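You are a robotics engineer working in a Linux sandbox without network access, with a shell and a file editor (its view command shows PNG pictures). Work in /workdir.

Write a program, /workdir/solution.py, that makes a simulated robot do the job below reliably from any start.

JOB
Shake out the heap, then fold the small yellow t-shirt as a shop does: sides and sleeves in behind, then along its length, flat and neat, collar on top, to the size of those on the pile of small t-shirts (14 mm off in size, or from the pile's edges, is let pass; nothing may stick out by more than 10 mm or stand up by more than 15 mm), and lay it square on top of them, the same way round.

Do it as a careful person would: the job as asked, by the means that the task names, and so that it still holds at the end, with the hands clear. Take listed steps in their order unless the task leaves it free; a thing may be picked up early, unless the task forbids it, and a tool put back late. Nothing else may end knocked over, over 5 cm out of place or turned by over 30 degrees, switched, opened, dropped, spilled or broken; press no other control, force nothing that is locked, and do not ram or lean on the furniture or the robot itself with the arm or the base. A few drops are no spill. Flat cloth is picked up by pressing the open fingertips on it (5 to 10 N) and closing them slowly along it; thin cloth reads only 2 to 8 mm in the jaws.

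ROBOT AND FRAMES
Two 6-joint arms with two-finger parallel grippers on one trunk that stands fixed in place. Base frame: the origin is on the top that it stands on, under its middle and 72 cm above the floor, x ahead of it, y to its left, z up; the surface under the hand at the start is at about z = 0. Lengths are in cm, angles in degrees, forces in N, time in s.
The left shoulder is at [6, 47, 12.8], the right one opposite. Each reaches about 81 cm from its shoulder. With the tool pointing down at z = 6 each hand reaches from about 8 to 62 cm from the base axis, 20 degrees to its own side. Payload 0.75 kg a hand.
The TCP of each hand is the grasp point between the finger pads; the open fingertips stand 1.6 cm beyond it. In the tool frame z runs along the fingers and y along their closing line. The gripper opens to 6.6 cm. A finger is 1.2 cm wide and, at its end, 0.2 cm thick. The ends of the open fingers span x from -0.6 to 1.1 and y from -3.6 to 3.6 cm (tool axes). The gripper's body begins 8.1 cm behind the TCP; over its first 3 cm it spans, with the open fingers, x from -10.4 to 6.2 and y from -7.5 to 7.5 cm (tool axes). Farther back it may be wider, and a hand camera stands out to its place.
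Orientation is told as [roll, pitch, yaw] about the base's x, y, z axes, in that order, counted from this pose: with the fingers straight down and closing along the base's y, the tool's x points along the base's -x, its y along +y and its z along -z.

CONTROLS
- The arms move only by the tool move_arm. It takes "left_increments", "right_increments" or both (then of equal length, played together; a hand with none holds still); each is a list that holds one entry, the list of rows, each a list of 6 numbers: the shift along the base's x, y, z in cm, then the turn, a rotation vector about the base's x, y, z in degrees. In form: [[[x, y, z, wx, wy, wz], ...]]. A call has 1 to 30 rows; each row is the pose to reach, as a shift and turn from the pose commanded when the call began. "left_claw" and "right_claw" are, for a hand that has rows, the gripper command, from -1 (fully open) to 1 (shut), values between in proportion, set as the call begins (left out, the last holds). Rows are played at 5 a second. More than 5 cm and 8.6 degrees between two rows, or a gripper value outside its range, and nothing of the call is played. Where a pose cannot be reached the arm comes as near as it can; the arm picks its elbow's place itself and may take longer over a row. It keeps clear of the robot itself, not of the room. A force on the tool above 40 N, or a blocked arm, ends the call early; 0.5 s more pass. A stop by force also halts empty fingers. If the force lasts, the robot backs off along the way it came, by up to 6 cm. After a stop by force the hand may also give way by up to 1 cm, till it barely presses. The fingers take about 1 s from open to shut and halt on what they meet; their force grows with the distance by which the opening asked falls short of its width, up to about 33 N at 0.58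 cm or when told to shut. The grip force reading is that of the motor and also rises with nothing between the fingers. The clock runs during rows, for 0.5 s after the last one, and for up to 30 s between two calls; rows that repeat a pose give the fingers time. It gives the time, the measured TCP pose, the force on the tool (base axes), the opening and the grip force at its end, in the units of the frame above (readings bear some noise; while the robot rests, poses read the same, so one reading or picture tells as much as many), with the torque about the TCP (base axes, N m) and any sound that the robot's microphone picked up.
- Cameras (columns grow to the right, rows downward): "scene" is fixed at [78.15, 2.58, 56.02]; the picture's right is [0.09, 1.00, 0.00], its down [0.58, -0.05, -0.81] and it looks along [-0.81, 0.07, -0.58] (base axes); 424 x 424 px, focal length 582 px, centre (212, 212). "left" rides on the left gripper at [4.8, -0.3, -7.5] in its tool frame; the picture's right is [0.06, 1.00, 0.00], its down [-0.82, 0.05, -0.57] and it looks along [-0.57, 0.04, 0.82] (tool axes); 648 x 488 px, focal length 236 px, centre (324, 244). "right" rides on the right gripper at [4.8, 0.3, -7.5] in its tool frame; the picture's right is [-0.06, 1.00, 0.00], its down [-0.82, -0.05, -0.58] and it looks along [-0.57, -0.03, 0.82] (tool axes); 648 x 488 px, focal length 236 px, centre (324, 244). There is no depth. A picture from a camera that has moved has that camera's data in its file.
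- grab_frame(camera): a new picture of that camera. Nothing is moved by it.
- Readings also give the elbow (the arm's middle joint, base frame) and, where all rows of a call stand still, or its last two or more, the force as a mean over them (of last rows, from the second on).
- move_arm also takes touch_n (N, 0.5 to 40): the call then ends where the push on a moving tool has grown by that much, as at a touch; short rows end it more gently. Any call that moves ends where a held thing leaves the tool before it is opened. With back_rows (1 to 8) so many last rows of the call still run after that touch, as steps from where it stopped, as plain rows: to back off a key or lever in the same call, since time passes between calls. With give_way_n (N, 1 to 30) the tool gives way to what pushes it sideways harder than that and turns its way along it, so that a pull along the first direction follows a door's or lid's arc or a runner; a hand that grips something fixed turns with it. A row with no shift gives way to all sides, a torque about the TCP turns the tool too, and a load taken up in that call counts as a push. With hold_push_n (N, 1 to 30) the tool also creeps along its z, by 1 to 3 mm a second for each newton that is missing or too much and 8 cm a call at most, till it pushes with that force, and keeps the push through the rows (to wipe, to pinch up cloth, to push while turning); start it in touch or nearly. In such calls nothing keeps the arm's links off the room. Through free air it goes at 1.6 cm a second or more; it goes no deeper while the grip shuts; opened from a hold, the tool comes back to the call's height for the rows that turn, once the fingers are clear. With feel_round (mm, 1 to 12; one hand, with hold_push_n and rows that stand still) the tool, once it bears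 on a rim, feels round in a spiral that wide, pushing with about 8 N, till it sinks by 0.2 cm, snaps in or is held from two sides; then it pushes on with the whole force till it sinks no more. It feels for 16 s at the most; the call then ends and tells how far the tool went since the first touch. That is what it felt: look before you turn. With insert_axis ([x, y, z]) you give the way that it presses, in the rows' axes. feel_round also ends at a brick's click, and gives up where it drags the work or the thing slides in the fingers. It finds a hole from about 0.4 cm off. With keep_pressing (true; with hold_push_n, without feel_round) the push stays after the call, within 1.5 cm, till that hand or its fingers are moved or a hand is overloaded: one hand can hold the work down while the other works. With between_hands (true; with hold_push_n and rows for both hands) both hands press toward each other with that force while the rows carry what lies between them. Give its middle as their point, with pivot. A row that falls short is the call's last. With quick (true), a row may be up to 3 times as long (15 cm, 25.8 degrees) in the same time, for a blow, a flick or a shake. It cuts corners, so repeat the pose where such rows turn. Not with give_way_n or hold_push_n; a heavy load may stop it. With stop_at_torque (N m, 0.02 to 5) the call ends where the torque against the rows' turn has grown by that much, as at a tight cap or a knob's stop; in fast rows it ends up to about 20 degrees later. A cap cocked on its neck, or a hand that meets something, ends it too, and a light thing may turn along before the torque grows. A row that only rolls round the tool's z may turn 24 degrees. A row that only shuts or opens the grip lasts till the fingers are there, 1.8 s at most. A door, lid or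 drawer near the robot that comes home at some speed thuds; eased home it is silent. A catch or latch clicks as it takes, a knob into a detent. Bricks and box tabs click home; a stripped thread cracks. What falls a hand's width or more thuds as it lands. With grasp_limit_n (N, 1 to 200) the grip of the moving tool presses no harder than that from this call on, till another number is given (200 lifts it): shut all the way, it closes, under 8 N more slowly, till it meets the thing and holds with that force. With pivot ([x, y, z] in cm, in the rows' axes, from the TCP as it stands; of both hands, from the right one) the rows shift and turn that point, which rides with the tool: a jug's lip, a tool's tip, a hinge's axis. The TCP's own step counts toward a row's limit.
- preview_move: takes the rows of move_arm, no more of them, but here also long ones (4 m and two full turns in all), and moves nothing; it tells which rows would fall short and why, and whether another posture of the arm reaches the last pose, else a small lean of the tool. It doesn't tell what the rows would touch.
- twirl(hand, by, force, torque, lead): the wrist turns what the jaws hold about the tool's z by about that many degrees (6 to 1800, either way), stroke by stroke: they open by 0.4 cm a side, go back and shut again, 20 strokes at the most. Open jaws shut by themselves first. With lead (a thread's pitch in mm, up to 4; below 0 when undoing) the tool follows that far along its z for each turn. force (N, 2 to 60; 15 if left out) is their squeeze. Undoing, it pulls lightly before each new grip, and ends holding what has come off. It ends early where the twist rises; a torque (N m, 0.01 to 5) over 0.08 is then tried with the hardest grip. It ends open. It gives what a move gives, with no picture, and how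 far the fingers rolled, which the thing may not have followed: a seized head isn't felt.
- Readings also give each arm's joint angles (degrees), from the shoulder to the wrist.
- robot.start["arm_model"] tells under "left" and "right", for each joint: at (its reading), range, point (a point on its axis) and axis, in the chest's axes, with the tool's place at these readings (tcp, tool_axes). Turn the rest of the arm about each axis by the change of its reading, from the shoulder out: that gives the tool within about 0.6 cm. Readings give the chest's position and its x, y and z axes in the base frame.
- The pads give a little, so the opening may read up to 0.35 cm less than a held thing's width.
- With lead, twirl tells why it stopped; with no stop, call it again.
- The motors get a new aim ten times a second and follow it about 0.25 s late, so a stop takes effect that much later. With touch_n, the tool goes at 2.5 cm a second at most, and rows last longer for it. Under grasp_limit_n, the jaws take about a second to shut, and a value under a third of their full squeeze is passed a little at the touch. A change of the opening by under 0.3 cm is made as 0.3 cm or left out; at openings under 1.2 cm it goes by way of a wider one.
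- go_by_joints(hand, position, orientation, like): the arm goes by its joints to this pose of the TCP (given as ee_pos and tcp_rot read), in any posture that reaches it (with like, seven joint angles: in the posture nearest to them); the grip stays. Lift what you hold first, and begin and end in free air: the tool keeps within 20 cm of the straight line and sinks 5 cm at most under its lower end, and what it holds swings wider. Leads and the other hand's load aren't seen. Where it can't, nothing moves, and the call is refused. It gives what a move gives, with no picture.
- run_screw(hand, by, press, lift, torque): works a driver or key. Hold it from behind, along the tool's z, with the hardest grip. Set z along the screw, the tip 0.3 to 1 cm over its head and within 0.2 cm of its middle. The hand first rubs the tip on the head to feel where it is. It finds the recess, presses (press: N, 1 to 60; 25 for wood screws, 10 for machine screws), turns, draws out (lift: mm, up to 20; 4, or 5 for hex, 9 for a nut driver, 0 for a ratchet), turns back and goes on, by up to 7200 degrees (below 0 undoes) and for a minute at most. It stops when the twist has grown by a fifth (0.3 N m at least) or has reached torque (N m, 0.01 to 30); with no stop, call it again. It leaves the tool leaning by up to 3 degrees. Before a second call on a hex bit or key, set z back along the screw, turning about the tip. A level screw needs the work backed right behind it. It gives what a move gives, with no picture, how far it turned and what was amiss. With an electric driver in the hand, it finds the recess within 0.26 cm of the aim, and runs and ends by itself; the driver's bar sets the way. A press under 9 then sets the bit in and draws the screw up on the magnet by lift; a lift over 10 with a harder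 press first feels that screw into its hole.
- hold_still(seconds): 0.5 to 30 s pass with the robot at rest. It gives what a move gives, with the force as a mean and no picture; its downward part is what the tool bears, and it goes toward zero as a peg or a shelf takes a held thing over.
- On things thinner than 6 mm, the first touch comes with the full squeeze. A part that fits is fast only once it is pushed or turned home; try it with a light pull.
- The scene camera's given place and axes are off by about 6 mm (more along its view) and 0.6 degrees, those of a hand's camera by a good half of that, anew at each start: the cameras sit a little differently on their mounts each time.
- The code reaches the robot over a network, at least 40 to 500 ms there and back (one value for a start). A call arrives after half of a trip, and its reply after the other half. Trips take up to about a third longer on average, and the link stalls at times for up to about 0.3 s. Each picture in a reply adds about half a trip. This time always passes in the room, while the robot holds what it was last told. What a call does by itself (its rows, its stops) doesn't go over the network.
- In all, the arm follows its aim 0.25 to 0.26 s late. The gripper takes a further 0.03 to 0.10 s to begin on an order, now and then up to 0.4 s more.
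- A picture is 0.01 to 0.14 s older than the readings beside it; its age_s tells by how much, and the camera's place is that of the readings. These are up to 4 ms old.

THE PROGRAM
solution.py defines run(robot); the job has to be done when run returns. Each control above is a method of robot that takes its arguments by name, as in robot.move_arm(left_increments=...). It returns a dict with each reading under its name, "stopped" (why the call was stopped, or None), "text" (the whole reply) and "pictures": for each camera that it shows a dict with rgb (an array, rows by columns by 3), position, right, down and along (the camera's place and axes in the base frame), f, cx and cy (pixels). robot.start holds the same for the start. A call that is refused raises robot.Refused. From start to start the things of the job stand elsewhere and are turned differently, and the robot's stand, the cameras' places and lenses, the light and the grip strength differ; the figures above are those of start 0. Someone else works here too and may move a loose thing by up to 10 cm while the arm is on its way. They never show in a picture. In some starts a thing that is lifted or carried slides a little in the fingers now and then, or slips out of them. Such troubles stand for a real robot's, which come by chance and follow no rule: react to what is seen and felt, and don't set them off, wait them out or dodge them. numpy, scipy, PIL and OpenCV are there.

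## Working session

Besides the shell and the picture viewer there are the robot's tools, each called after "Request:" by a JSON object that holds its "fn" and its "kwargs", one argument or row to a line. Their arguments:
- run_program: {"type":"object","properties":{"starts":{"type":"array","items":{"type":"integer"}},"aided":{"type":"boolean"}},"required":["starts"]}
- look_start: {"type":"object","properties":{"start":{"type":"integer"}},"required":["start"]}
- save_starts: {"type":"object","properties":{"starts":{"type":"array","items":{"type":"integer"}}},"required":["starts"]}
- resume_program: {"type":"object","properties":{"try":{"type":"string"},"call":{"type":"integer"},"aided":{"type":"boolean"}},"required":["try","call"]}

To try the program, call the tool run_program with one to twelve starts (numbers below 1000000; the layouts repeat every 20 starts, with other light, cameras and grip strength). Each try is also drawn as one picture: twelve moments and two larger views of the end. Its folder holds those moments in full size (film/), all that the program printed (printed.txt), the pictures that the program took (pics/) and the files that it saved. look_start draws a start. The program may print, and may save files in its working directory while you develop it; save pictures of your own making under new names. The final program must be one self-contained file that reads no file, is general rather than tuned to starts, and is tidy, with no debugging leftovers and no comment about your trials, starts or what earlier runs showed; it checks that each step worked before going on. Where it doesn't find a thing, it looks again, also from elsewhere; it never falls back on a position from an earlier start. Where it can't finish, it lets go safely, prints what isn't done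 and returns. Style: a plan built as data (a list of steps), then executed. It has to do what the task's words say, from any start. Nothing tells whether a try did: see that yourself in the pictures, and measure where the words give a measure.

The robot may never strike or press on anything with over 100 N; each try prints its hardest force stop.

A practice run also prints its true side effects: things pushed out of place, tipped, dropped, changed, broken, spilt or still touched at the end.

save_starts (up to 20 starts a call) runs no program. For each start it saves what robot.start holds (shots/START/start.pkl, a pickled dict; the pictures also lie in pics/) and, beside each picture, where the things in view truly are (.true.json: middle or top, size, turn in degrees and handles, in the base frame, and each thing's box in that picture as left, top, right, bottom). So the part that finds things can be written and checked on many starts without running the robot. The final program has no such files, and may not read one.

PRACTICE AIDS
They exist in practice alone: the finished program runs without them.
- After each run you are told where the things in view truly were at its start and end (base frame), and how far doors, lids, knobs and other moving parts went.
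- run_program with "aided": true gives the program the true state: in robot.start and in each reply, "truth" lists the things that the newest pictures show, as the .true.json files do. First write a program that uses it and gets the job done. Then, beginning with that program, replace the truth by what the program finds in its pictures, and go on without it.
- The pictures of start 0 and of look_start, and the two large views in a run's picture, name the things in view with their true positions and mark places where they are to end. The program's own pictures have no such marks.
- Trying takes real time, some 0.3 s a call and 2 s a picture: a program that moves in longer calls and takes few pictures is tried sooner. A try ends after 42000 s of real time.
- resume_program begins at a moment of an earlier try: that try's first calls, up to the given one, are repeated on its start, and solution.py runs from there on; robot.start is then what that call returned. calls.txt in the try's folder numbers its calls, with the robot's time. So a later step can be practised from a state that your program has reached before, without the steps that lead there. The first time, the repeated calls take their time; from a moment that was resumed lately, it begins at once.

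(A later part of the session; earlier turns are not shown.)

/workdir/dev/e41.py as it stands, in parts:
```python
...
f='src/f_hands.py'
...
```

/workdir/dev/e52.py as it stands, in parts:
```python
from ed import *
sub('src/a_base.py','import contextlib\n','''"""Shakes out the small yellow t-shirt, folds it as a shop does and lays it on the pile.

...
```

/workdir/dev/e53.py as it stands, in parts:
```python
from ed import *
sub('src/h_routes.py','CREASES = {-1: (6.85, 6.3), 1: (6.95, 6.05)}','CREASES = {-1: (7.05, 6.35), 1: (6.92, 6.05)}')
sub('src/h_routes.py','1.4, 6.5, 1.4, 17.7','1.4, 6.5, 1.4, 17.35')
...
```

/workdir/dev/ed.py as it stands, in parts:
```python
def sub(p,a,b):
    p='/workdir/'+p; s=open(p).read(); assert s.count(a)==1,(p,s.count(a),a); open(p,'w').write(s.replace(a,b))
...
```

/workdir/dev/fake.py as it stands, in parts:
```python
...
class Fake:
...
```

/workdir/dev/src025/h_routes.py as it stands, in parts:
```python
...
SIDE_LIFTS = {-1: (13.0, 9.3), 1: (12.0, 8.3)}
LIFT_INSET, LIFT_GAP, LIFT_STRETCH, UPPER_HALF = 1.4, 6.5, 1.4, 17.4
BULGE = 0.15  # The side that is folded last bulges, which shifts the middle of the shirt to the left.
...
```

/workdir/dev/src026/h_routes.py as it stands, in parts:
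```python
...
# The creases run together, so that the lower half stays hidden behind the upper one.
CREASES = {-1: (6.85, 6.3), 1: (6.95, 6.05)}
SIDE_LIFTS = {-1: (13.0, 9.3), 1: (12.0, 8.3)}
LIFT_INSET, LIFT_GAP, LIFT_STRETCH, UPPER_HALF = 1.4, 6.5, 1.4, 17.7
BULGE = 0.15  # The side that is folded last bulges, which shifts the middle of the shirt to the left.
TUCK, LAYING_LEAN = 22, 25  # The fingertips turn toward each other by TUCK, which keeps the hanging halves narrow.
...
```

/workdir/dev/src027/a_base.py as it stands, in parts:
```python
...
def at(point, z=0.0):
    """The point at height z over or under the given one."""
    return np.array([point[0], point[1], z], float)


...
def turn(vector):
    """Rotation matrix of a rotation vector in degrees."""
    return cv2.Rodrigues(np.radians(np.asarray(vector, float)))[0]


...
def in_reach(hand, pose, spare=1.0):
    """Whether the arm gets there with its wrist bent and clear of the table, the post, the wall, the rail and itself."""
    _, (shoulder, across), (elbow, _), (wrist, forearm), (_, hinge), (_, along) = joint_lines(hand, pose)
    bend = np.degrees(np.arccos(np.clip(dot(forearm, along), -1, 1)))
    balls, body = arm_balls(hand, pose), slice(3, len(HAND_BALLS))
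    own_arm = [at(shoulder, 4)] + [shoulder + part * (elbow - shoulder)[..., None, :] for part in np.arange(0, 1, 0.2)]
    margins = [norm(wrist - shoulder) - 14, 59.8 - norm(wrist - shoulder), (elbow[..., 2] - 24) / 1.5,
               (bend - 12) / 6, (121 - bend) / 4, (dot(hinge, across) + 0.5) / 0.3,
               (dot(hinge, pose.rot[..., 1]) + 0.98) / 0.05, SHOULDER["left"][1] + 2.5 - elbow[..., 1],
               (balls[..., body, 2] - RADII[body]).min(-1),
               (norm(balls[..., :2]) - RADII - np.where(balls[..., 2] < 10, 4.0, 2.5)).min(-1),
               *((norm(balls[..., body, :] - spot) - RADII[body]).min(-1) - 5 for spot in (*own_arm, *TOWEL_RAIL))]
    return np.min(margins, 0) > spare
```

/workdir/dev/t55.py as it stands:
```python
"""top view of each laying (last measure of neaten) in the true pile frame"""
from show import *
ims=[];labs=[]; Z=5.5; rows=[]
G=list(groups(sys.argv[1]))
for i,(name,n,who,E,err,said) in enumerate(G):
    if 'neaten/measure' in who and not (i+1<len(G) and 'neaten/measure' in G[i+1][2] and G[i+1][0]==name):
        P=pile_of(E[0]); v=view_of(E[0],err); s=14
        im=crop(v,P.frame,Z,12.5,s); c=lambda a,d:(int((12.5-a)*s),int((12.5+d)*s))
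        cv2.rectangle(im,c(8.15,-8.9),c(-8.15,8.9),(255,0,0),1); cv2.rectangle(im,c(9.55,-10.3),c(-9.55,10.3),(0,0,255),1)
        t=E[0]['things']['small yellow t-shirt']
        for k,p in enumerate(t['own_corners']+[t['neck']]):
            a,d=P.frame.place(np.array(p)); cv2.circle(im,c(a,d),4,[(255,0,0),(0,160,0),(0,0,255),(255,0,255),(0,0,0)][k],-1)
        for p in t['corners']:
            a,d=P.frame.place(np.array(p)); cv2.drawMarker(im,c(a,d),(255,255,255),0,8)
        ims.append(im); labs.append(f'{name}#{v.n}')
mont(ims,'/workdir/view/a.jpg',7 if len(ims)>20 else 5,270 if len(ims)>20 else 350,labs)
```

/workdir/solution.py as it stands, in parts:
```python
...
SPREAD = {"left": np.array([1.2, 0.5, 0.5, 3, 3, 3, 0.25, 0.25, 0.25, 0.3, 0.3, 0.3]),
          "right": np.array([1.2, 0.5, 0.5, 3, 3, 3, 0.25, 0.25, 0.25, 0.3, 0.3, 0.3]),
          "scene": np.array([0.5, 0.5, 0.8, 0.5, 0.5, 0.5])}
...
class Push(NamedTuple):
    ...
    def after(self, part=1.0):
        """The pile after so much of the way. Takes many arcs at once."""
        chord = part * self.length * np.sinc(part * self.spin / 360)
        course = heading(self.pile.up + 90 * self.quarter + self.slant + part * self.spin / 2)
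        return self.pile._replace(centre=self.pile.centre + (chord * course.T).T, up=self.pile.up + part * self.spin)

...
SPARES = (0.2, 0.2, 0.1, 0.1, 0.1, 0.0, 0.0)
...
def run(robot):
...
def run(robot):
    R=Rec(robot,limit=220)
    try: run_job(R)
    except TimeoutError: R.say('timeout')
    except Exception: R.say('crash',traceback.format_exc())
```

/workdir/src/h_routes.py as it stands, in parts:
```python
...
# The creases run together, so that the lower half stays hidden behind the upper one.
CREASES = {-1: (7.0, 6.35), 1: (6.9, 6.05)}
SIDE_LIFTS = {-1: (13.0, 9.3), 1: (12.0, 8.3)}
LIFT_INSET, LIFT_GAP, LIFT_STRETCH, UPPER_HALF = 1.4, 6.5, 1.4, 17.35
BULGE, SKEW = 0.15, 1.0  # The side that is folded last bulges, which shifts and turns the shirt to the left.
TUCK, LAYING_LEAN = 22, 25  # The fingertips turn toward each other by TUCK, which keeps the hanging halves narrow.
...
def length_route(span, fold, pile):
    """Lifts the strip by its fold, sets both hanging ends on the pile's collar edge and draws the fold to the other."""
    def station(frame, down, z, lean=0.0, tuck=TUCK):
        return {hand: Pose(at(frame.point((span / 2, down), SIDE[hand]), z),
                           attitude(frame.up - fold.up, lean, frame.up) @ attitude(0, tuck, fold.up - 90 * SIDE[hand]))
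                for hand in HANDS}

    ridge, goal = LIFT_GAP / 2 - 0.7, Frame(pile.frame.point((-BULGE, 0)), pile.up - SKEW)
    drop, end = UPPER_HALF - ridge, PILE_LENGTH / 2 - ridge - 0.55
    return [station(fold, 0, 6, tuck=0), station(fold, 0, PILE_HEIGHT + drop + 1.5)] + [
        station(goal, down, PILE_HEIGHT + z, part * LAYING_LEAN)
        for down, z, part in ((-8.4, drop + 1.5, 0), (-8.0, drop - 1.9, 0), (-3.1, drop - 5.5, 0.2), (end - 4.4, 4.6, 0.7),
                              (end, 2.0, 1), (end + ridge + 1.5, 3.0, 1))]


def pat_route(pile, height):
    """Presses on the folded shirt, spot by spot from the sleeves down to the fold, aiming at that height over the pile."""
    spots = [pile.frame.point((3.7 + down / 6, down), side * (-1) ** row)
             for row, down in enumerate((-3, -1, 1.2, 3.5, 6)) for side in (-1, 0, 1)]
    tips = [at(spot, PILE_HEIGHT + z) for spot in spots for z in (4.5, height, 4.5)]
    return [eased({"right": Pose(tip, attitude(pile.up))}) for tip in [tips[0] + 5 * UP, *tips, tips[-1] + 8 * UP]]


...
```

```bash
cd /workdir/dev; OMP_NUM_THREADS=1 python3 mk.py 027 && OMP_NUM_THREADS=1 python3 t55.py 027; grep '>>' ../runs/027_start267/trace.txt | grep 'did\|setback\|folded\|timeout' | cut -c6-60 | tr '\n' ';'; grep -B12 -A8 'limit at 40' ../runs/027_start265/trace.txt | cut -c1-220 | head -60
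```

```text
027_start260 48 [(103, 'fetch_pile/slide_pile/go', 'folded white', np.float64(9.8)), (181, '_pile_aside/slide_pile/go', 'folded white', np.float64(14.1)), (266, 'fetch_pile/slide_pile/go', 'folded white', np.float64(13.2)), (312, 'return_pile/slide_pile/go', 'folded white', np.float64(9.5))]
027_start261 46 [(78, 'fetch_pile/slide_pile/go', 'folded white', np.float64(23.7)), (156, '_pile_aside/slide_pile/go', 'folded white', np.float64(13.2)), (254, 'fetch_pile/slide_pile/go', 'folded white', np.float64(13.6)), (302, 'return_pile/slide_pile/go', 'folded white', np.float64(24.7)), (309, 'return_pile/slide_pile/go', 'folded white', np.float64(3.6))]
027_start263 78 [(91, 'fetch_pile/slide_pile/go', 'folded white', np.float64(14.5)), (169, '_pile_aside/slide_pile/go', 'folded white', np.float64(14.4)), (294, 'fetch_pile/slide_pile/go', 'folded white', np.float64(13.6)), (372, '_pile_aside/slide_pile/go', 'folded white', np.float64(14.4)), (470, 'fetch_pile/slide_pile/go', 'folded white', np.float64(14.7)), (516, 'return_pile/slide_pile/go', 'folded white', np.float64(15.5)), (523, 'return_pile/slide_pile/go', 'folded white', np.float64(6.2))]
027_start264 68 [(91, 'fetch_pile/slide_pile/go', 'folded white', np.float64(28.0)), (98, 'fetch_pile/slide_pile/go', 'folded white', np.float64(5.9)), (176, '_pile_aside/slide_pile/go', 'folded white', np.float64(14.5)), (404, 'fetch_pile/slide_pile/go', 'folded white', np.float64(14.8)), (450, 'return_pile/slide_pile/go', 'folded white', np.float64(10.5)), (457, 'return_pile/slide_pile/go', 'folded white', np.float64(19.8))]
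027_start265 50 [(78, 'fetch_pile/slide_pile/go', 'folded white', np.float64(9.8)), (85, 'fetch_pile/slide_pile/go', 'folded white', np.float64(4.9)), (163, '_pile_aside/slide_pile/go', 'folded white', np.float64(14.2)), (284, 'fetch_pile/slide_pile/go', 'folded white', np.float64(13.6)), (330, 'return_pile/slide_pile/go', 'folded white', np.float64(8.1)), (337, 'return_pile/slide_pile/go', 'folded white', np.float64(8.1))]
027_start267 145 [(147, 'fetch_pile/slide_pile/go', 'folded white', np.float64(20.6)), (154, 'fetch_pile/slide_pile/go', 'folded white', np.float64(7.5)), (232, '_pile_aside/slide_pile/go', 'folded white', np.float64(14.4)), (449, 'fetch_pile/slide_pile/go', 'folded white', np.float64(14.7)), (527, '_pile_aside/slide_pile/go', 'folded white', np.float64(13.9)), (772, 'fetch_pile/slide_pile/go', 'folded white', np.float64(12.9)), (850, '_pile_aside/slide_pile/go', 'folded white', np.float64(13.3))]
027_start268 44 [(78, 'fetch_pile/slide_pile/go', 'folded white', np.float64(21.0)), (85, 'fetch_pile/slide_pile/go', 'folded white', np.float64(5.3)), (163, '_pile_aside/slide_pile/go', 'folded white', np.float64(13.5)), (244, 'fetch_pile/slide_pile/go', 'folded white', np.float64(13.8)), (309, 'return_pile/slide_pile/go', 'folded white', np.float64(9.9)), (316, 'return_pile/slide_pile/go', 'folded white', np.float64(12.2))]
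027_start269 21 [(78, 'fetch_pile/slide_pile/go', 'folded white', np.float64(11.6)), (124, 'return_pile/slide_pile/go', 'folded white', np.float64(3.2)), (131, 'return_pile/slide_pile/go', 'folded white', np.float64(10.0))]
027_start270 57 [(78, 'fetch_pile/slide_pile/go', 'folded white', np.float64(16.1)), (167, '_pile_aside/slide_pile/go', 'folded white', np.float64(13.3)), (322, 'fetch_pile/slide_pile/go', 'folded white', np.float64(13.7)), (368, 'return_pile/slide_pile/go', 'folded white', np.float64(15.4))]
027_start272 57 [(103, 'fetch_pile/slide_pile/go', 'folded white', np.float64(13.1)), (110, 'fetch_pile/slide_pile/go', 'folded white', np.float64(7.5)), (188, '_pile_aside/slide_pile/go', 'folded white', np.float64(14.5)), (322, 'fetch_pile/slide_pile/go', 'folded white', np.float64(15.0)), (368, 'return_pile/slide_pile/go', 'folded white', np.float64(14.6)), (375, 'return_pile/slide_pile/go', 'folded white', np.float64(9.4))]
027_start274 53 [(136, 'fetch_pile/slide_pile/go', 'folded white', np.float64(23.7)), (214, '_pile_aside/slide_pile/go', 'folded white', np.float64(13.0)), (298, 'fetch_pile/slide_pile/go', 'folded white', np.float64(14.7)), (363, 'return_pile/slide_pile/go', 'folded white', np.float64(23.9)), (372, 'return_pile/slide_pile/go', 'folded white', np.float64(4.9))]
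027_start275 75 [(91, 'fetch_pile/slide_pile/go', 'folded white', np.float64(24.6)), (98, 'fetch_pile/slide_pile/go', 'folded white', np.float64(2.5)), (164, 'ar_pile/draw_in/take/take', 'folded white', np.float64(1.3)), (176, '_pile_aside/slide_pile/go', 'folded white', np.float64(17.1)), (243, 'fetch_pile/slide_pile/go', 'folded white', np.float64(15.2)), (321, '_pile_aside/slide_pile/go', 'folded white', np.float64(15.2)), (468, 'fetch_pile/slide_pile/go', 'folded white', np.float64(14.2)), (514, 'return_pile/slide_pile/go', 'folded white', np.float64(10.3)), (521, 'return_pile/slide_pile/go', 'folded white', np.float64(13.6))]
did (ends) 36;setback shake the stopped in row 3 (left hand): the hel;did swap;did hem;did (ends) 36;did (ends) 36;did hem;folded -1;folded 1;folded length -0.2 34.9 15.1;setback pat the s the folded shirt is 13 mm off in size;did draw;did (ends) 25.1;did (ends) 36;did (ends) 36;did (ends) 36;did swap;did hem;folded -1;setback fold one  the shirt does not lie flat with its ;setback shake the the cloth is not in the fingers;did (ends) 36;did (ends) 36;did swap;did hem;folded -1;folded 1;folded length 0.5 34.6 16.3;setback pat the s the folded shirt is 19 mm off in size;did draw;did (ends) 36;did (ends) 36;did (ends) 30.8;did (ends) 36;did (ends) 36;did (ends) 36;did (ends) 36;did swap;did hem;did hem;did (ends) 36;did (ends) 36;did swap;did hem;folded -1;folded 1;folded length -0.1 35.2 15.3;setback pat the s the folded shirt is 15 mm off in size;did draw;did (ends) 36;did hem;did hem;did hem;did (ends) 36;did (ends) 36;did swap;did hem;timeout;      shirt [[44.4, 5.2, 0.8], [36.9, 12.3, 0.2], [42.5, 0.8, 0.1], [42.1, 1.4, 1.0]] [46.6, 2.1, 0.7] 0.24 4.1
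#185 shake_out/shake_by_ends/take/take/go {} t=348.8 real=2651
      left 3 [33.27, 9.9, 4.63] [1.7, -39.1, -30.5] F [1.1, -0.6, -7.9] gap 0.46 33.8
      right 3 [47.79, 3.93, 3.2] [2.0, -26.9, 29.4] F [-0.5, -0.4, -5.9] gap 0.19 33.0
      shirt [[44.4, 5.2, 1.2], [36.9, 12.3, 0.2], [42.4, 0.8, 0.1], [42.1, 1.4, 1.0]] [46.6, 2.1, 1.0] 0.25 5.5
#186 shake_out/shake_by_ends/carry/go {'quick': True} t=351.4 real=2694
      left 8 [30.44, 12.64, 34.27] [1.0, -8.5, -98.7] F [-8.9, 9.4, -11.1] gap 0.43 33.1
      right 8 [30.55, -1.19, 34.12] [22.9, 10.4, -35.4] F [1.4, 0.6, -5.5] gap 0.16 32.4
      shirt [[35.3, 7.8, 22.4], [35.3, 15.2, 10.3], [30.9, 0.8, 8.8], [31.6, 8.3, 20.6]] [30.5, -0.2, 29.8] 0.15 34.1
#187 shake_out/shake_by_ends/draw_taut/carry/go {} t=353.3 real=2718
      left 2 [27.32, 15.48, 34.44] [-1.8, -2.9, -105.2] F [-3.3, -3.8, -3.1] gap 0.43 33.4
      right 2 [26.71, -4.63, 34.38] [13.7, 4.1, -32.9] F [-7.1, -7.8, -12.3] gap 0.16 33.4
      !! stopped in row 2 (right hand): the force on the tool passed its limit at 40 N (the readings are from after the stop); the commanded pose is now the measured one ['stops so far: 1, the hardest at 40 N', 'stopped 
      shirt [[30.9, 10.3, 22.3], [27.4, 20.7, 10.3], [24.1, 1.3, 10.7], [29.6, 7.6, 21.8]] [25.9, -3.0, 30.0] 0.17 34.3
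  >> setback shake the stopped in row 2 (right hand): the force on the tool passed its limit at 40 N (the readings are from after the stop); the commanded pose is now the measured one
#188 put_down {} t=359.2 real=2795
      left 25 [40.83, 14.62, 4.44] [0.0, 1.4, -30.2] F [-8.3, 1.4, 1.6] gap 0.43 33.2
      right 25 [41.42, -3.14, 4.43] [5.6, 2.5, 30.6] F [-13.1, -9.6, -1.8] gap 0.16 33.3
      !! None ['stops so far: 1, the hardest at 40 N']
      shirt [[41.3, 14.5, 0.1], [26.5, 18.7, 0.2], [25.5, 0.8, 0.1], [38.7, 7.1, 0.1]] [39.3, -3.1, 1.9] 0.38 5.3
#189 put_down/let_go {'right_claw': 0.09090909090909083, 'left_claw': 0.09090909090909083, 'quick': True} t=361.8 real=2833
      left 6 [40.35, 13.89, 4.41] [-0.3, 1.2, -31.3] F [1.7, -1.1, 1.6] gap 3.0 0.0
      right 6 [42.66, -4.39, 4.29] [4.6, 2.6, 30.1] F [-9.7, -10.7, -0.1] gap 2.97 0.1
```

View /workdir/view/a.jpg

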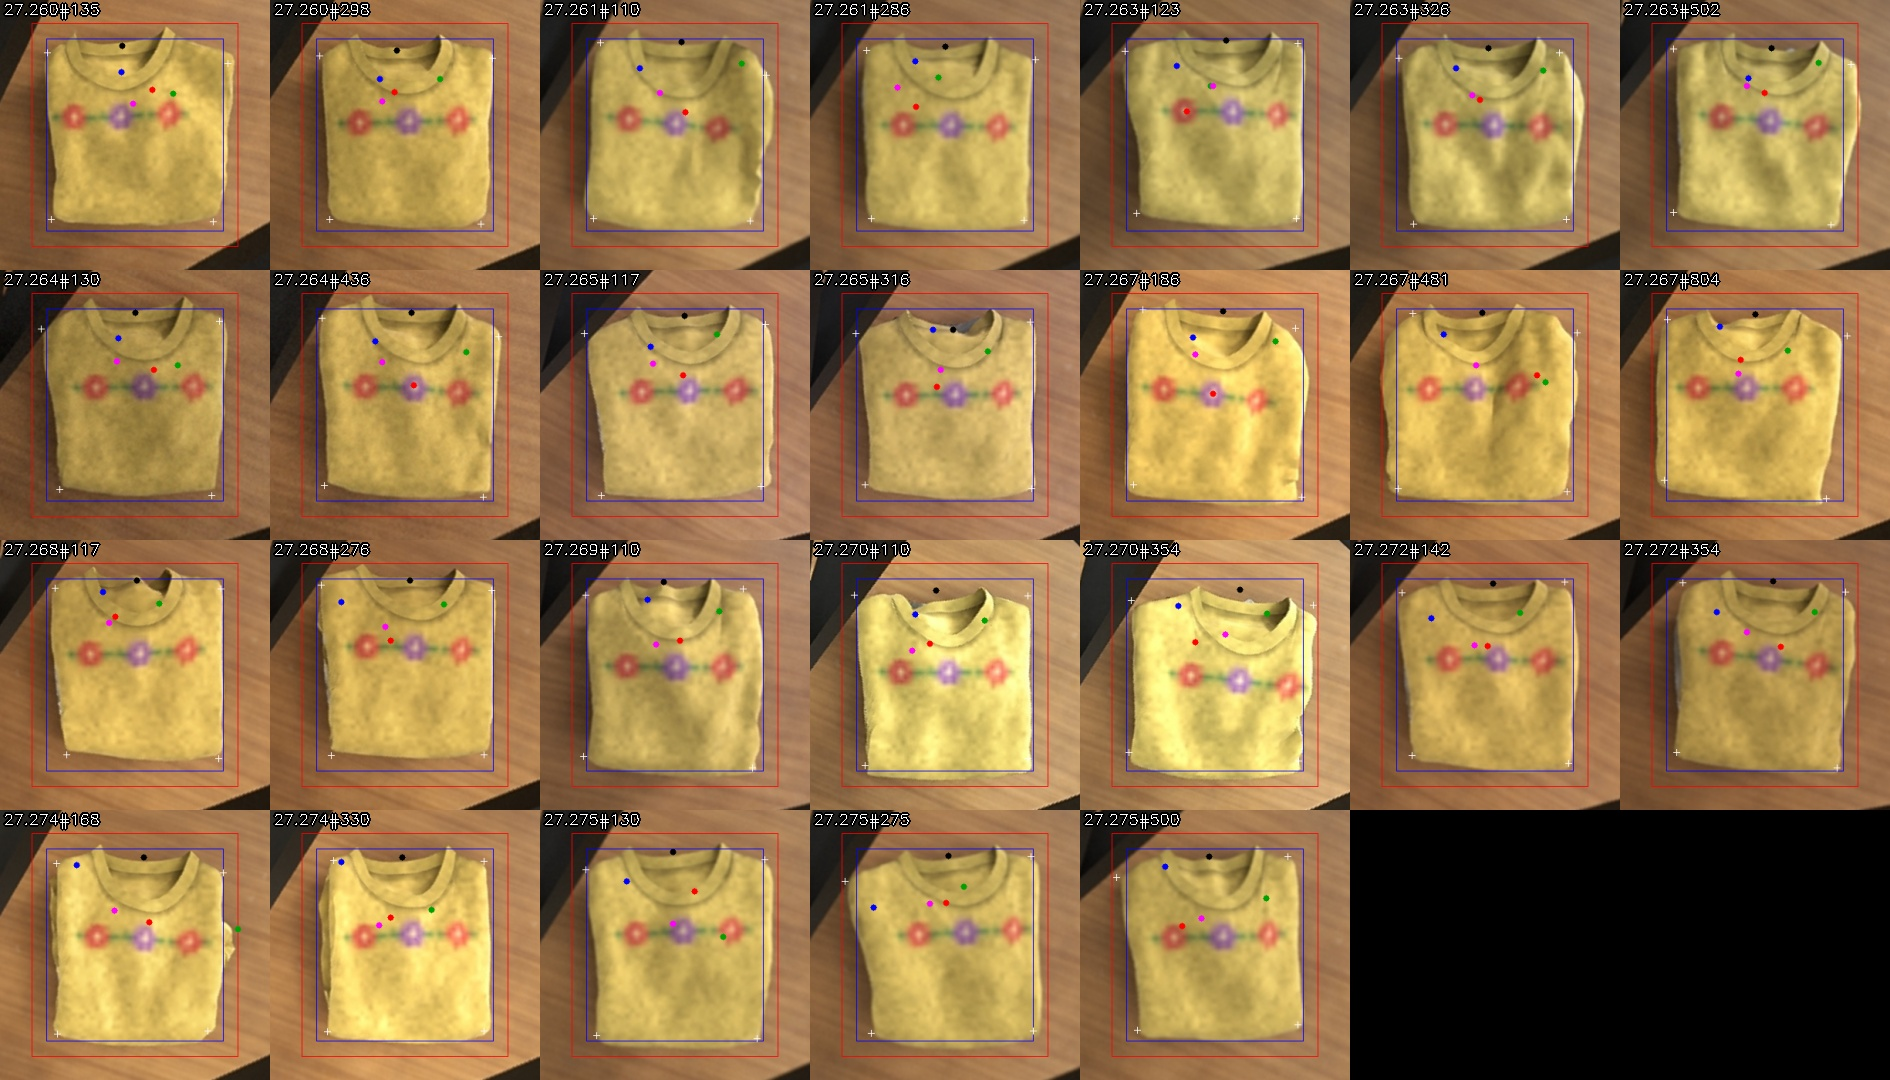

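```bash
cd /workdir/dev; cat > e54.py <<'E'
from ed import *
sub('src/h_routes.py','CREASES = {-1: (7.0, 6.35), 1: (6.9, 6.05)}','CREASES = {-1: (6.85, 6.3), 1: (6.95, 6.05)}')
sub('src/h_routes.py','BULGE, SKEW = 0.15, 1.0  # The side that is folded last bulges, which shifts and turns the shirt to the left.',
 'BULGE = 0.1  # The side that is folded last bulges, which shifts the middle of the shirt to the left.')
sub('src/h_routes.py','pile.up - SKEW)','pile.up)')
sub('src/h_routes.py','1.4, 6.5, 1.4, 17.35','1.4, 6.5, 1.4, 17.4')
sub('src/h_routes.py','PILE_LENGTH / 2 - ridge - 0.55','PILE_LENGTH / 2 - ridge - 0.5')
sub('src/a_base.py','    return np.min(margins, 0) > spare\n','    return np.min(margins, 0) > spare\n\n\n')
E
python3 e54.py; sed -i 's/^BULGE = 0.1 /BULGE = 0.15 /' ../src/h_routes.py; diff src026/h_routes.py ../src/h_routes.py; mkdir -p src028; cp ../src/*.py src028/; cd ..; ./build.sh final
grep -n 'DEV\|robot.say\|truth\|open(\|\.note\|pickle' solution.py; python3 - <<'E'
import re
s=open('/workdir/solution.py').read()
print(len(s.splitlines()),'lines'); print('blank runs>2:',len(re.findall(r'\n\n\n\n',s)))
for m in re.finditer(r'(\n*)# -{60,} ?-* .*',s): print(len(m.group(1)),m.group(0).strip()[-35:])
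E
cd dev; OMP_NUM_THREADS=1 timeout 300 python3 - <<'E'
import sys,os,importlib.util,fake,core,numpy as np
sp=importlib.util.spec_from_file_location('sol','/workdir/solution.py'); m=importlib.util.module_from_spec(sp); sp.loader.exec_module(m)
m.fit_camera_errors=lambda V:({k:0*v for k,v in core.SPREAD.items()},{'left':999,'right':999}); m.SPARES=m.SPARES[:2]
op=m.next_push
def pp(p):
    g=p.after(); f.T['folded white t-shirt']=dict(f.T['folded white t-shirt'],centre=list(core.at(g.centre,3)),yaw=g.up-90)
    if f.X is not None and f.X[:,2].mean()>4: f.X=g.centre+(f.X-p.pile.centre)@core.turn((g.up-p.pile.up)*core.UP).T
    return p
m.next_push=lambda *a: pp(op(*a))
os.makedirs('/tmp/fin',exist_ok=True); os.chdir('/tmp/fin'); f=fake.Fake(282); m.run(f); print('ended',round(f.st['t']),os.listdir('.'))
E
```

```text
28c28
< LIFT_INSET, LIFT_GAP, LIFT_STRETCH, UPPER_HALF = 1.4, 6.5, 1.4, 17.7
---
> LIFT_INSET, LIFT_GAP, LIFT_STRETCH, UPPER_HALF = 1.4, 6.5, 1.4, 17.4
124c124
<     drop, end = UPPER_HALF - ridge, PILE_LENGTH / 2 - ridge - 0.35
---
>     drop, end = UPPER_HALF - ridge, PILE_LENGTH / 2 - ridge - 0.5
1677 lines
blank runs>2: 1
2 -------------------------- geometry
3 --------------------------- cameras
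3 ------------------------------ arms
4 ------ the shirt as seen from above
3 ---------- the flowers and the pile
3 -------------- taking hold of cloth
3 ------------------ sliding the pile
3 ----------- the routes of the hands
3 --------------------------- the job
0 ----------------------- shaking out
0 --------------------------- folding
0 -------------------------- the pile
Could not pat the shirt flat and neat: the folded shirt is 21 mm off in size and is 28 mm off the pile's edge
Not done: the folded shirt is 22 mm off in size and is 28 mm off the pile's edge
ended 511 []
```

```bash
cd /workdir; python3 - <<'E'
p='src/c_move.py'; s=open(p).read().rstrip('\n')+'\n'; open(p,'w').write(s)
E
./build.sh final; cp src/*.py dev/src028/; cp solution.py dev/final028.py; python3 -c "
import re;s=open('solution.py').read();compile(s,'s','exec');print(len(re.findall(r'\n\n\n\n',s)))"; grep -c 'DEV\|truth' solution.py; tail -38 solution.py
```

```text
0
0
        print(f"Not done: {amiss}" if amiss else "The shirt lies folded on the pile.")


class Step(NamedTuple):
    name: str
    action: object
    arguments: tuple = ()


SLIDE_BACK = Step("slide the pile back to its place", Job.return_pile)
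PLAN = [Step("find the heap and the pile", Job.look_over),
        Step("shake the shirt out and lay it face up", Job.shake_out),
        Step("fold one side and its sleeve in behind", Job.fold_side, (-1,)),
        Step("fold the other side and its sleeve in behind", Job.fold_side, (1,)),
        Step("slide the pile to where both hands reach it", Job.fetch_pile),
        Step("fold the shirt along its length onto the pile", Job.fold_onto_pile),
        Step("pat the shirt flat and neat", Job.neaten),
        SLIDE_BACK,
        Step("look the finished pile over", Job.report)]
START_OVER = [Step("take the shirt off the pile", Job.clear_pile), Step("slide the pile aside", Job.set_pile_aside), *PLAN[1:]]


def run(robot):
    job, steps, setbacks = Job(robot), list(PLAN), 0
    while steps:
        try:
            steps[0].action(job, *steps[0].arguments)
            steps.pop(0)
        except (Setback, robot.Refused) as trouble:
            print(f"Could not {steps[0].name}: {trouble}")
            job.put_down()
            setbacks += 1
            if isinstance(trouble, Spoilt):
                steps = list(START_OVER)
            if setbacks >= MOST_SETBACKS:
                print("Not done: " + "; ".join(step.name for step in steps))
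                steps = [SLIDE_BACK] if setbacks == MOST_SETBACKS else []
    job.park()
```

Request:
{"fn": "run_program", "kwargs": {
  "starts": [280,281,283,284,287,288,289,290,294,295,296,299],
  "aided": false
}}

```text
start 280: the program ran to its end; ended at 589 s after 329 calls; force stops 0; side effects: none; picture: runs/028_start280/film.png
truly, at the start (base frame, cm): small yellow t-shirt middle [35.6, 7.1, 2.1], its own corners (two of the hem, then the upper outer ends) [[42.1, -0.5, 0.2], [41.7, 4.7, 2.2], [45.3, 14.6, 0.3], [25.8, 5.3, 0.1]], the middle of its top edge [40.3, 14.9, 0.8], 26% lying open; folded white t-shirt middle [29.0, -26.8, 3.0], turned -112.0 degrees; folded pink t-shirt middle [29.2, -27.2, 1.0], turned -113.0 degrees; glass cloth middle [74.2, 21.5, 16.1], its own corners [[80.5, 31.3, 5.9], [66.7, 13.7, 5.7], [67.9, 12.6, 6.0], [82.0, 29.5, 6.0]], 13% lying open
truly, at the end (base frame, cm): small yellow t-shirt middle [29.3, -26.5, 5.3], its own corners (two of the hem, then the upper outer ends) [[37.4, -25.6, 5.5], [33.8, -32.2, 4.3], [33.1, -25.1, 4.5], [32.2, -28.9, 5.5]], the middle of its top edge [37.7, -29.4, 4.3], 28% lying open; folded white t-shirt middle [30.1, -26.8, 3.0], turned -107.0 degrees
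truly, parts that move: lowest towel arm turns from 0 (shut) to 122 (open) degrees: 42 at the start, 42 to 42 on the way, 42 at the end; top towel arm turns from 0 (shut) to 122 (open) degrees: 12 at the start, 12 to 12 on the way, 12 at the end
Could not pat the shirt flat and neat: the folded shirt is 13 mm off in size
Could not shake the shirt out and lay it face up: stopped in row 2 (right hand): the held thing left the tool; the commanded pose is now the measured one
The shirt lies folded on the pile.

start 281: the program ran to its end; ended at 267 s after 148 calls; force stops 0; side effects: none; picture: runs/028_start281/film.png
truly, at the start (base frame, cm): small yellow t-shirt middle [35.6, 7.6, 2.1], its own corners (two of the hem, then the upper outer ends) [[36.0, 17.5, 0.2], [32.7, 13.5, 2.2], [23.3, 8.7, 0.3], [43.9, 2.1, 0.1]], the middle of its top edge [26.8, 5.0, 0.8], 26% lying open; top towel arm middle [71.7, 31.3, 35.0], turned to 12.0 degrees (shut 0.0, open 122.0); glass cloth middle [74.2, 21.5, 16.1], its own corners [[80.5, 31.3, 5.9], [66.7, 13.7, 5.7], [67.9, 12.6, 6.0], [82.0, 29.5, 6.0]], 13% lying open; lowest towel arm middle [76.5, 24.4, 26.0], turned to 42.0 degrees (shut 0.0, open 122.0); folded white t-shirt middle [27.6, -42.1, 3.0], turned -107.0 degrees
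truly, at the end (base frame, cm): small yellow t-shirt middle [28.4, -40.8, 5.3], its own corners (two of the hem, then the upper outer ends) [[36.5, -40.0, 4.6], [33.3, -46.2, 4.4], [31.1, -40.6, 4.8], [32.1, -40.5, 5.5]], the middle of its top edge [37.4, -42.7, 4.3], 30% lying open; folded white t-shirt middle [29.1, -40.9, 3.0], turned -104.0 degrees; top towel arm middle [71.7, 31.3, 35.0], turned to 12.0 degrees (shut 0.0, open 122.0)
truly, parts that move: top towel arm turns from 0 (shut) to 122 (open) degrees: 12 at the start, 12 to 12 on the way, 12 at the end; lowest towel arm turns from 0 (shut) to 122 (open) degrees: 42 at the start, 42 to 42 on the way, 42 at the end; second towel arm turns from 0 (shut) to 122 (open) degrees: 77 at the start, 77 to 77 on the way, 77 at the end
The shirt lies folded on the pile.

start 283: the program ran to its end; ended at 2015 s after 1175 calls; force stops 2, the hardest at 40 N; side effects: none; picture: runs/028_start283/film.png
truly, at the start (base frame, cm): small yellow t-shirt middle [35.6, 7.0, 2.1], its own corners (two of the hem, then the upper outer ends) [[40.4, -1.7, 0.2], [41.1, 3.5, 2.2], [46.6, 12.5, 0.3], [25.6, 7.3, 0.1]], the middle of its top edge [41.7, 13.8, 0.8], 27% lying open; folded white t-shirt middle [28.0, -32.2, 3.0], turned -97.0 degrees; folded pink t-shirt middle [28.3, -32.5, 1.0], turned -99.0 degrees; glass cloth middle [74.2, 21.5, 16.1], its own corners [[80.5, 31.3, 5.9], [66.7, 13.7, 5.7], [67.9, 12.6, 6.0], [82.0, 29.5, 6.0]], 13% lying open; lowest towel arm middle [76.5, 24.4, 26.0], turned to 42.0 degrees (shut 0.0, open 122.0)
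truly, at the end (base frame, cm): small yellow t-shirt middle [30.7, -31.6, 5.3], its own corners (two of the hem, then the upper outer ends) [[37.1, -27.9, 4.7], [37.5, -36.4, 4.3], [32.4, -28.6, 4.5], [34.5, -30.9, 5.1]], the middle of its top edge [39.2, -33.5, 4.2], 28% lying open; folded white t-shirt middle [31.1, -31.7, 3.0], turned -96.0 degrees; folded pink t-shirt middle [31.1, -31.7, 1.0], turned -99.0 degrees
truly, parts that move: lowest towel arm turns from 0 (shut) to 122 (open) degrees: 42 at the start, 42 to 42 on the way, 42 at the end; top towel arm turns from 0 (shut) to 122 (open) degrees: 12 at the start, 12 to 12 on the way, 12 at the end; second towel arm turns from 0 (shut) to 122 (open) degrees: 77 at the start, 77 to 77 on the way, 77 at the end
Could not pat the shirt flat and neat: the folded shirt is 16 mm off in size and is 13 mm off the pile's edge
Could not pat the shirt flat and neat: the folded shirt is 16 mm off in size
Could not pat the shirt flat and neat: the folded shirt sticks out by 14 mm
Could not pat the shirt flat and neat: the folded shirt is 20 mm off in size and sticks out by 10 mm
Could not shake the shirt out and lay it face up: stopped in row 4 (right hand): the force on the tool passed its limit at 40 N (the readings are from after the stop); the commanded pose is now the measured one
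Could not shake the shirt out and lay it face up: the cloth is not in the fingers
The shirt lies folded on the pile.

start 284: the program ran to its end; ended at 257 s after 168 calls; force stops 0; side effects: none; picture: runs/028_start284/film.png
truly, at the start (base frame, cm): small yellow t-shirt middle [40.7, 2.1, 2.1], its own corners (two of the hem, then the upper outer ends) [[49.9, -1.6, 0.2], [47.2, 2.8, 2.2], [45.9, 13.3, 0.3], [32.8, -3.9, 0.1]], the middle of its top edge [41.2, 11.3, 0.8], 26% lying open; folded white t-shirt middle [27.2, -47.7, 3.0], turned -84.0 degrees; folded pink t-shirt middle [27.5, -47.9, 1.0], turned -85.0 degrees
truly, at the end (base frame, cm): small yellow t-shirt middle [28.3, -47.4, 5.3], its own corners (two of the hem, then the upper outer ends) [[34.6, -41.0, 4.7], [34.9, -49.8, 4.5], [33.7, -46.1, 4.6], [32.3, -46.0, 5.2]], the middle of its top edge [37.1, -46.6, 4.2], 29% lying open
The shirt lies folded on the pile.

start 287: the program ran to its end; ended at 592 s after 343 calls; force stops 0; side effects: none; picture: runs/028_start287/film.png
truly, at the start (base frame, cm): small yellow t-shirt middle [35.6, 7.0, 2.1], its own corners (two of the hem, then the upper outer ends) [[40.2, -1.8, 0.2], [41.0, 3.4, 2.2], [46.7, 12.2, 0.3], [25.6, 7.5, 0.1]], the middle of its top edge [41.8, 13.7, 0.8], 27% lying open; folded white t-shirt middle [25.7, -41.2, 3.0], turned -72.0 degrees; folded pink t-shirt middle [26.1, -41.4, 1.0], turned -74.0 degrees; glass cloth middle [74.2, 21.5, 16.1], its own corners [[80.5, 31.3, 5.9], [66.7, 13.7, 5.7], [67.9, 12.6, 6.0], [82.0, 29.5, 6.0]], 13% lying open; lowest towel arm middle [76.5, 24.4, 26.0], turned to 42.0 degrees (shut 0.0, open 122.0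)
truly, at the end (base frame, cm): small yellow t-shirt middle [27.4, -38.3, 5.4], its own corners (two of the hem, then the upper outer ends) [[32.7, -34.5, 5.5], [35.1, -39.9, 4.5], [31.0, -37.5, 6.3], [29.6, -35.5, 5.6]], the middle of its top edge [36.0, -34.8, 4.2], 30% lying open; folded white t-shirt middle [28.2, -38.9, 3.0], turned -70.0 degrees; folded pink t-shirt middle [28.4, -38.6, 1.0], turned -71.0 degrees; top towel arm middle [71.7, 31.3, 35.0], turned to 12.0 degrees (shut 0.0, open 122.0)
truly, parts that move: lowest towel arm turns from 0 (shut) to 122 (open) degrees: 42 at the start, 42 to 42 on the way, 42 at the end; top towel arm turns from 0 (shut) to 122 (open) degrees: 12 at the start, 12 to 12 on the way, 12 at the end; second towel arm turns from 0 (shut) to 122 (open) degrees: 77 at the start, 77 to 77 on the way, 77 at the end
Could not pat the shirt flat and neat: the folded shirt is 16 mm off in size and is 13 mm off the pile's edge
The shirt lies folded on the pile.

start 288: the program ran to its end; ended at 209 s after 143 calls; force stops 0; side effects: none; picture: runs/028_start288/film.png
truly, at the start (base frame, cm): small yellow t-shirt middle [35.2, 7.3, 2.1], its own corners (two of the hem, then the upper outer ends) [[26.0, 3.6, 0.2], [31.0, 2.3, 2.2], [39.2, -4.4, 0.3], [36.8, 17.1, 0.1]], the middle of its top edge [41.2, 0.3, 0.8], 27% lying open; glass cloth middle [74.2, 21.5, 16.1], its own corners [[80.5, 31.3, 5.9], [66.7, 13.7, 5.7], [67.9, 12.6, 6.0], [82.0, 29.5, 6.0]], 13% lying open; lowest towel arm middle [76.5, 24.4, 26.0], turned to 42.0 degrees (shut 0.0, open 122.0); folded white t-shirt middle [30.1, -40.9, 3.0], turned -78.0 degrees; folded pink t-shirt middle [30.5, -41.1, 1.0],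 turned -79.0 degrees
truly, at the end (base frame, cm): small yellow t-shirt middle [31.9, -40.9, 5.3], its own corners (two of the hem, then the upper outer ends) [[38.6, -36.4, 4.7], [39.1, -44.6, 4.4], [35.2, -39.0, 4.6], [34.3, -40.5, 5.4]], the middle of its top edge [41.0, -40.8, 4.2], 28% lying open; folded white t-shirt middle [32.3, -40.5, 3.0], turned -84.0 degrees
truly, parts that move: lowest towel arm turns from 0 (shut) to 122 (open) degrees: 42 at the start, 42 to 42 on the way, 42 at the end; top towel arm turns from 0 (shut) to 122 (open) degrees: 12 at the start, 12 to 12 on the way, 12 at the end
The shirt lies folded on the pile.

start 289: the program ran to its end; ended at 235 s after 146 calls; force stops 0; side effects: none; picture: runs/028_start289/film.png
truly, at the start (base frame, cm): small yellow t-shirt middle [35.2, 7.3, 2.1], its own corners (two of the hem, then the upper outer ends) [[25.3, 6.5, 0.2], [29.7, 3.8, 2.2], [35.7, -4.9, 0.3], [39.5, 16.3, 0.1]], the middle of its top edge [38.9, -1.0, 0.8], 27% lying open; folded white t-shirt middle [31.1, -24.8, 3.0], turned -127.0 degrees; folded pink t-shirt middle [31.2, -25.2, 1.0], turned -128.0 degrees; glass cloth middle [74.2, 21.5, 16.1], its own corners [[80.5, 31.3, 5.9], [66.7, 13.7, 5.7], [67.9, 12.6, 6.0], [82.0, 29.5, 6.0]], 13% lying open; lowest towel arm middle [76.5, 24.4, 26.0], turned to 42.0 degrees (shut 0.0, open 122.0)
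truly, at the end (base frame, cm): small yellow t-shirt middle [30.1, -25.0, 5.2], its own corners (two of the hem, then the upper outer ends) [[36.5, -25.8, 4.8], [34.0, -33.4, 4.5], [33.7, -25.9, 4.6], [35.8, -24.3, 5.3]], the middle of its top edge [36.4, -31.3, 4.2], 29% lying open; folded white t-shirt middle [30.3, -24.8, 3.0], turned -122.0 degrees; folded pink t-shirt middle [30.6, -25.2, 1.0], turned -124.0 degrees
truly, parts that move: lowest towel arm turns from 0 (shut) to 122 (open) degrees: 42 at the start, 42 to 42 on the way, 42 at the end; second towel arm turns from 0 (shut) to 122 (open) degrees: 77 at the start, 77 to 77 on the way, 77 at the end
The shirt lies folded on the pile.

start 290: the program ran to its end; ended at 1861 s after 1152 calls; force stops 0; side effects: none; picture: runs/028_start290/film.png
truly, at the start (base frame, cm): small yellow t-shirt middle [35.4, 7.5, 2.1], its own corners (two of the hem, then the upper outer ends) [[29.2, 15.3, 0.2], [29.4, 10.1, 2.2], [25.4, 0.4, 0.3], [45.2, 8.9, 0.1]], the middle of its top edge [30.5, -0.2, 0.8], 27% lying open; folded white t-shirt middle [36.2, -32.7, 3.0], turned -53.0 degrees; folded pink t-shirt middle [36.6, -32.8, 1.0], turned -55.0 degrees; top towel arm middle [71.7, 31.3, 35.0], turned to 12.0 degrees (shut 0.0, open 122.0); glass cloth middle [74.2, 21.5, 16.1], its own corners [[80.5, 31.3, 5.9], [66.7, 13.7, 5.7], [67.9, 12.6, 6.0], [82.0, 29.5, 6.0]], 13% lying open; lowest towel arm middle [76.5, 24.4, 26.0], turned to 42.0 degrees (shut 0.0, open 122.0)
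truly, at the end (base frame, cm): small yellow t-shirt middle [37.6, -32.9, 5.2], its own corners (two of the hem, then the upper outer ends) [[41.9, -24.6, 4.6], [45.0, -31.6, 5.1], [43.0, -30.2, 5.2], [39.5, -30.7, 4.5]], the middle of its top edge [43.3, -26.4, 4.7], 30% lying open; folded white t-shirt middle [38.0, -31.8, 3.0], turned -51.0 degrees; folded pink t-shirt middle [38.5, -31.5, 1.0], turned -52.0 degrees
truly, parts that move: top towel arm turns from 0 (shut) to 122 (open) degrees: 12 at the start, 12 to 12 on the way, 12 at the end; lowest towel arm turns from 0 (shut) to 122 (open) degrees: 42 at the start, 42 to 42 on the way, 42 at the end; second towel arm turns from 0 (shut) to 122 (open) degrees: 77 at the start, 77 to 77 on the way, 77 at the end
Could not pat the shirt flat and neat: the folded shirt is 19 mm off in size and is 13 mm off the pile's edge and sticks out by 12 mm
Could not pat the shirt flat and neat: the folded shirt is 13 mm off the pile's edge and sticks out by 11 mm
Could not shake the shirt out and lay it face up: stopped in row 6 (right hand): the held thing left the tool; the commanded pose is now the measured one
Could not shake the shirt out and lay it face up: stopped in row 1 (right hand): the held thing left the tool; the commanded pose is now the measured one
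Could not pat the shirt flat and neat: the folded shirt is 14 mm off the pile's edge and stands up by 16 mm
Could not shake the shirt out and lay it face up: stopped in row 5 (right hand): the held thing left the tool; the commanded pose is now the measured one
Could not pat the shirt flat and neat: the folded shirt stands up by 16 mm
The shirt lies folded on the pile.

start 294: the program ran to its end; ended at 955 s after 543 calls; force stops 0; side effects: none; picture: runs/028_start294/film.png
truly, at the start (base frame, cm): small yellow t-shirt middle [35.6, 7.1, 2.1], its own corners (two of the hem, then the upper outer ends) [[42.0, -0.6, 0.2], [41.7, 4.6, 2.2], [45.5, 14.4, 0.3], [25.8, 5.5, 0.1]], the middle of its top edge [40.4, 14.8, 0.8], 27% lying open; glass cloth middle [74.2, 21.5, 16.1], its own corners [[80.5, 31.3, 5.9], [66.7, 13.7, 5.7], [67.9, 12.6, 6.0], [82.0, 29.5, 6.0]], 13% lying open; lowest towel arm middle [76.5, 24.4, 26.0], turned to 42.0 degrees (shut 0.0, open 122.0); folded white t-shirt middle [36.5, -41.6, 3.0], turned -73.0 degrees
truly, at the end (base frame, cm): small yellow t-shirt middle [38.3, -40.0, 5.3], its own corners (two of the hem, then the upper outer ends) [[44.2, -33.0, 4.6], [45.2, -42.7, 4.4], [41.0, -37.4, 4.5], [41.1, -37.7, 5.6]], the middle of its top edge [47.2, -37.8, 4.3], 29% lying open
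truly, parts that move: lowest towel arm turns from 0 (shut) to 122 (open) degrees: 42 at the start, 42 to 42 on the way, 42 at the end; top towel arm turns from 0 (shut) to 122 (open) degrees: 12 at the start, 12 to 12 on the way, 12 at the end
Could not shake the shirt out and lay it face up: the cloth is not in the fingers
Could not pat the shirt flat and neat: the folded shirt is 23 mm off in size and is 15 mm off the pile's edge and sticks out by 13 mm
Could not pat the shirt flat and neat: the folded shirt sticks out by 10 mm and stands up by 17 mm
The shirt lies folded on the pile.

start 295: the program ran to its end; ended at 1575 s after 844 calls; force stops 0; side effects: none; picture: runs/028_start295/film.png
truly, at the start (base frame, cm): small yellow t-shirt middle [35.7, 7.2, 2.1], its own corners (two of the hem, then the upper outer ends) [[45.2, 4.1, 0.2], [42.2, 8.3, 2.2], [40.0, 18.7, 0.3], [28.3, 0.5, 0.1]], the middle of its top edge [35.6, 16.3, 0.8], 26% lying open; folded white t-shirt middle [29.2, -41.0, 3.0], turned -91.0 degrees; glass cloth middle [74.2, 21.5, 16.1], its own corners [[80.5, 31.3, 5.9], [66.7, 13.7, 5.7], [67.9, 12.6, 6.0], [82.0, 29.5, 6.0]], 13% lying open; folded pink t-shirt middle [29.5, -41.3, 1.0], turned -92.0 degrees; lowest towel arm middle [76.5, 24.4, 26.0], turned to 42.0 degrees (shut 0.0, open 122.0)
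truly, at the end (base frame, cm): small yellow t-shirt middle [29.8, -40.8, 5.3], its own corners (two of the hem, then the upper outer ends) [[36.0, -35.3, 4.6], [35.4, -43.1, 4.8], [32.5, -42.5, 4.6], [33.3, -39.1, 4.8]], the middle of its top edge [39.4, -40.5, 4.1], 30% lying open; folded white t-shirt middle [30.5, -41.1, 3.0], turned -93.0 degrees
truly, parts that move: lowest towel arm turns from 0 (shut) to 122 (open) degrees: 42 at the start, 42 to 42 on the way, 42 at the end; second towel arm turns from 0 (shut) to 122 (open) degrees: 77 at the start, 77 to 77 on the way, 77 at the end; top towel arm turns from 0 (shut) to 122 (open) degrees: 12 at the start, 12 to 12 on the way, 12 at the end
Could not shake the shirt out and lay it face up: stopped in row 2 (left hand): the held thing left the tool; the commanded pose is now the measured one
Could not pat the shirt flat and neat: the folded shirt sticks out by 9 mm
Could not shake the shirt out and lay it face up: stopped in row 2 (right hand): the held thing left the tool; the commanded pose is now the measured one
Could not pat the shirt flat and neat: the folded shirt is 14 mm off in size
Could not shake the shirt out and lay it face up: the cloth is not in the fingers
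Could not pat the shirt flat and neat: the folded shirt is 23 mm off in size and is 14 mm off the pile's edge and sticks out by 13 mm
Not done: the folded shirt is 16 mm off in size

start 296: the program ran to its end; ended at 359 s after 204 calls; force stops 0; side effects: none; picture: runs/028_start296/film.png
truly, at the start (base frame, cm): small yellow t-shirt middle [35.6, 7.0, 2.1], its own corners (two of the hem, then the upper outer ends) [[40.6, -1.6, 0.2], [41.2, 3.6, 2.2], [46.5, 12.7, 0.3], [25.6, 7.1, 0.1]], the middle of its top edge [41.6, 13.9, 0.8], 27% lying open; folded white t-shirt middle [33.6, -31.3, 3.0], turned -121.0 degrees; folded pink t-shirt middle [33.7, -31.7, 1.0], turned -123.0 degrees; glass cloth middle [74.2, 21.5, 16.1], its own corners [[80.5, 31.3, 5.9], [66.7, 13.7, 5.7], [67.9, 12.6, 6.0], [82.0, 29.5, 6.0]], 13% lying open; top towel arm middle [71.7, 31.3, 35.0], turned to 12.0 degrees (shut 0.0, open 122.0); lowest towel arm middle [76.5, 24.4, 26.0], turned to 42.0 degrees (shut 0.0, open 122.0)
truly, at the end (base frame, cm): small yellow t-shirt middle [36.2, -32.4, 5.2], its own corners (two of the hem, then the upper outer ends) [[43.3, -31.7, 4.2], [40.5, -37.7, 4.5], [39.9, -31.7, 4.5], [41.0, -35.9, 5.2]], the middle of its top edge [43.7, -37.8, 4.2], 30% lying open; folded white t-shirt middle [36.7, -32.5, 3.0], turned -118.0 degrees; folded pink t-shirt middle [37.1, -32.5, 1.0], turned -120.0 degrees
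truly, parts that move: top towel arm turns from 0 (shut) to 122 (open) degrees: 12 at the start, 12 to 12 on the way, 12 at the end; lowest towel arm turns from 0 (shut) to 122 (open) degrees: 42 at the start, 42 to 42 on the way, 42 at the end
Could not shake the shirt out and lay it face up: stopped in row 4 (left hand): the held thing left the tool; the commanded pose is now the measured one
The shirt lies folded on the pile.

start 299: the program ran to its end; ended at 650 s after 379 calls; force stops 0; side effects: none; picture: runs/028_start299/film.png
truly, at the start (base frame, cm): small yellow t-shirt middle [35.6, 7.6, 2.1], its own corners (two of the hem, then the upper outer ends) [[36.9, 17.4, 0.2], [33.3, 13.7, 2.2], [23.5, 9.8, 0.3], [43.4, 1.4, 0.1]], the middle of its top edge [26.6, 5.8, 0.8], 26% lying open; folded white t-shirt middle [29.1, -35.2, 3.0], turned -74.0 degrees; folded pink t-shirt middle [29.5, -35.4, 1.0], turned -75.0 degrees
truly, at the end (base frame, cm): small yellow t-shirt middle [27.7, -35.0, 5.3], its own corners (two of the hem, then the upper outer ends) [[34.1, -30.0, 4.9], [35.7, -37.7, 4.2], [28.9, -35.8, 4.9], [30.7, -31.5, 5.4]], the middle of its top edge [36.3, -32.7, 4.2], 28% lying open; folded white t-shirt middle [28.5, -34.7, 3.0], turned -73.0 degrees; folded pink t-shirt middle [28.7, -34.6, 1.0], turned -74.0 degrees
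truly, parts that move: top towel arm turns from 0 (shut) to 122 (open) degrees: 12 at the start, 12 to 12 on the way, 12 at the end; lowest towel arm turns from 0 (shut) to 122 (open) degrees: 42 at the start, 42 to 42 on the way, 42 at the end; second towel arm turns from 0 (shut) to 122 (open) degrees: 77 at the start, 77 to 77 on the way, 77 at the end
Could not pat the shirt flat and neat: the folded shirt is 13 mm off in size
Could not shake the shirt out and lay it face up: the cloth is not in the fingers
The shirt lies folded on the pile.
```

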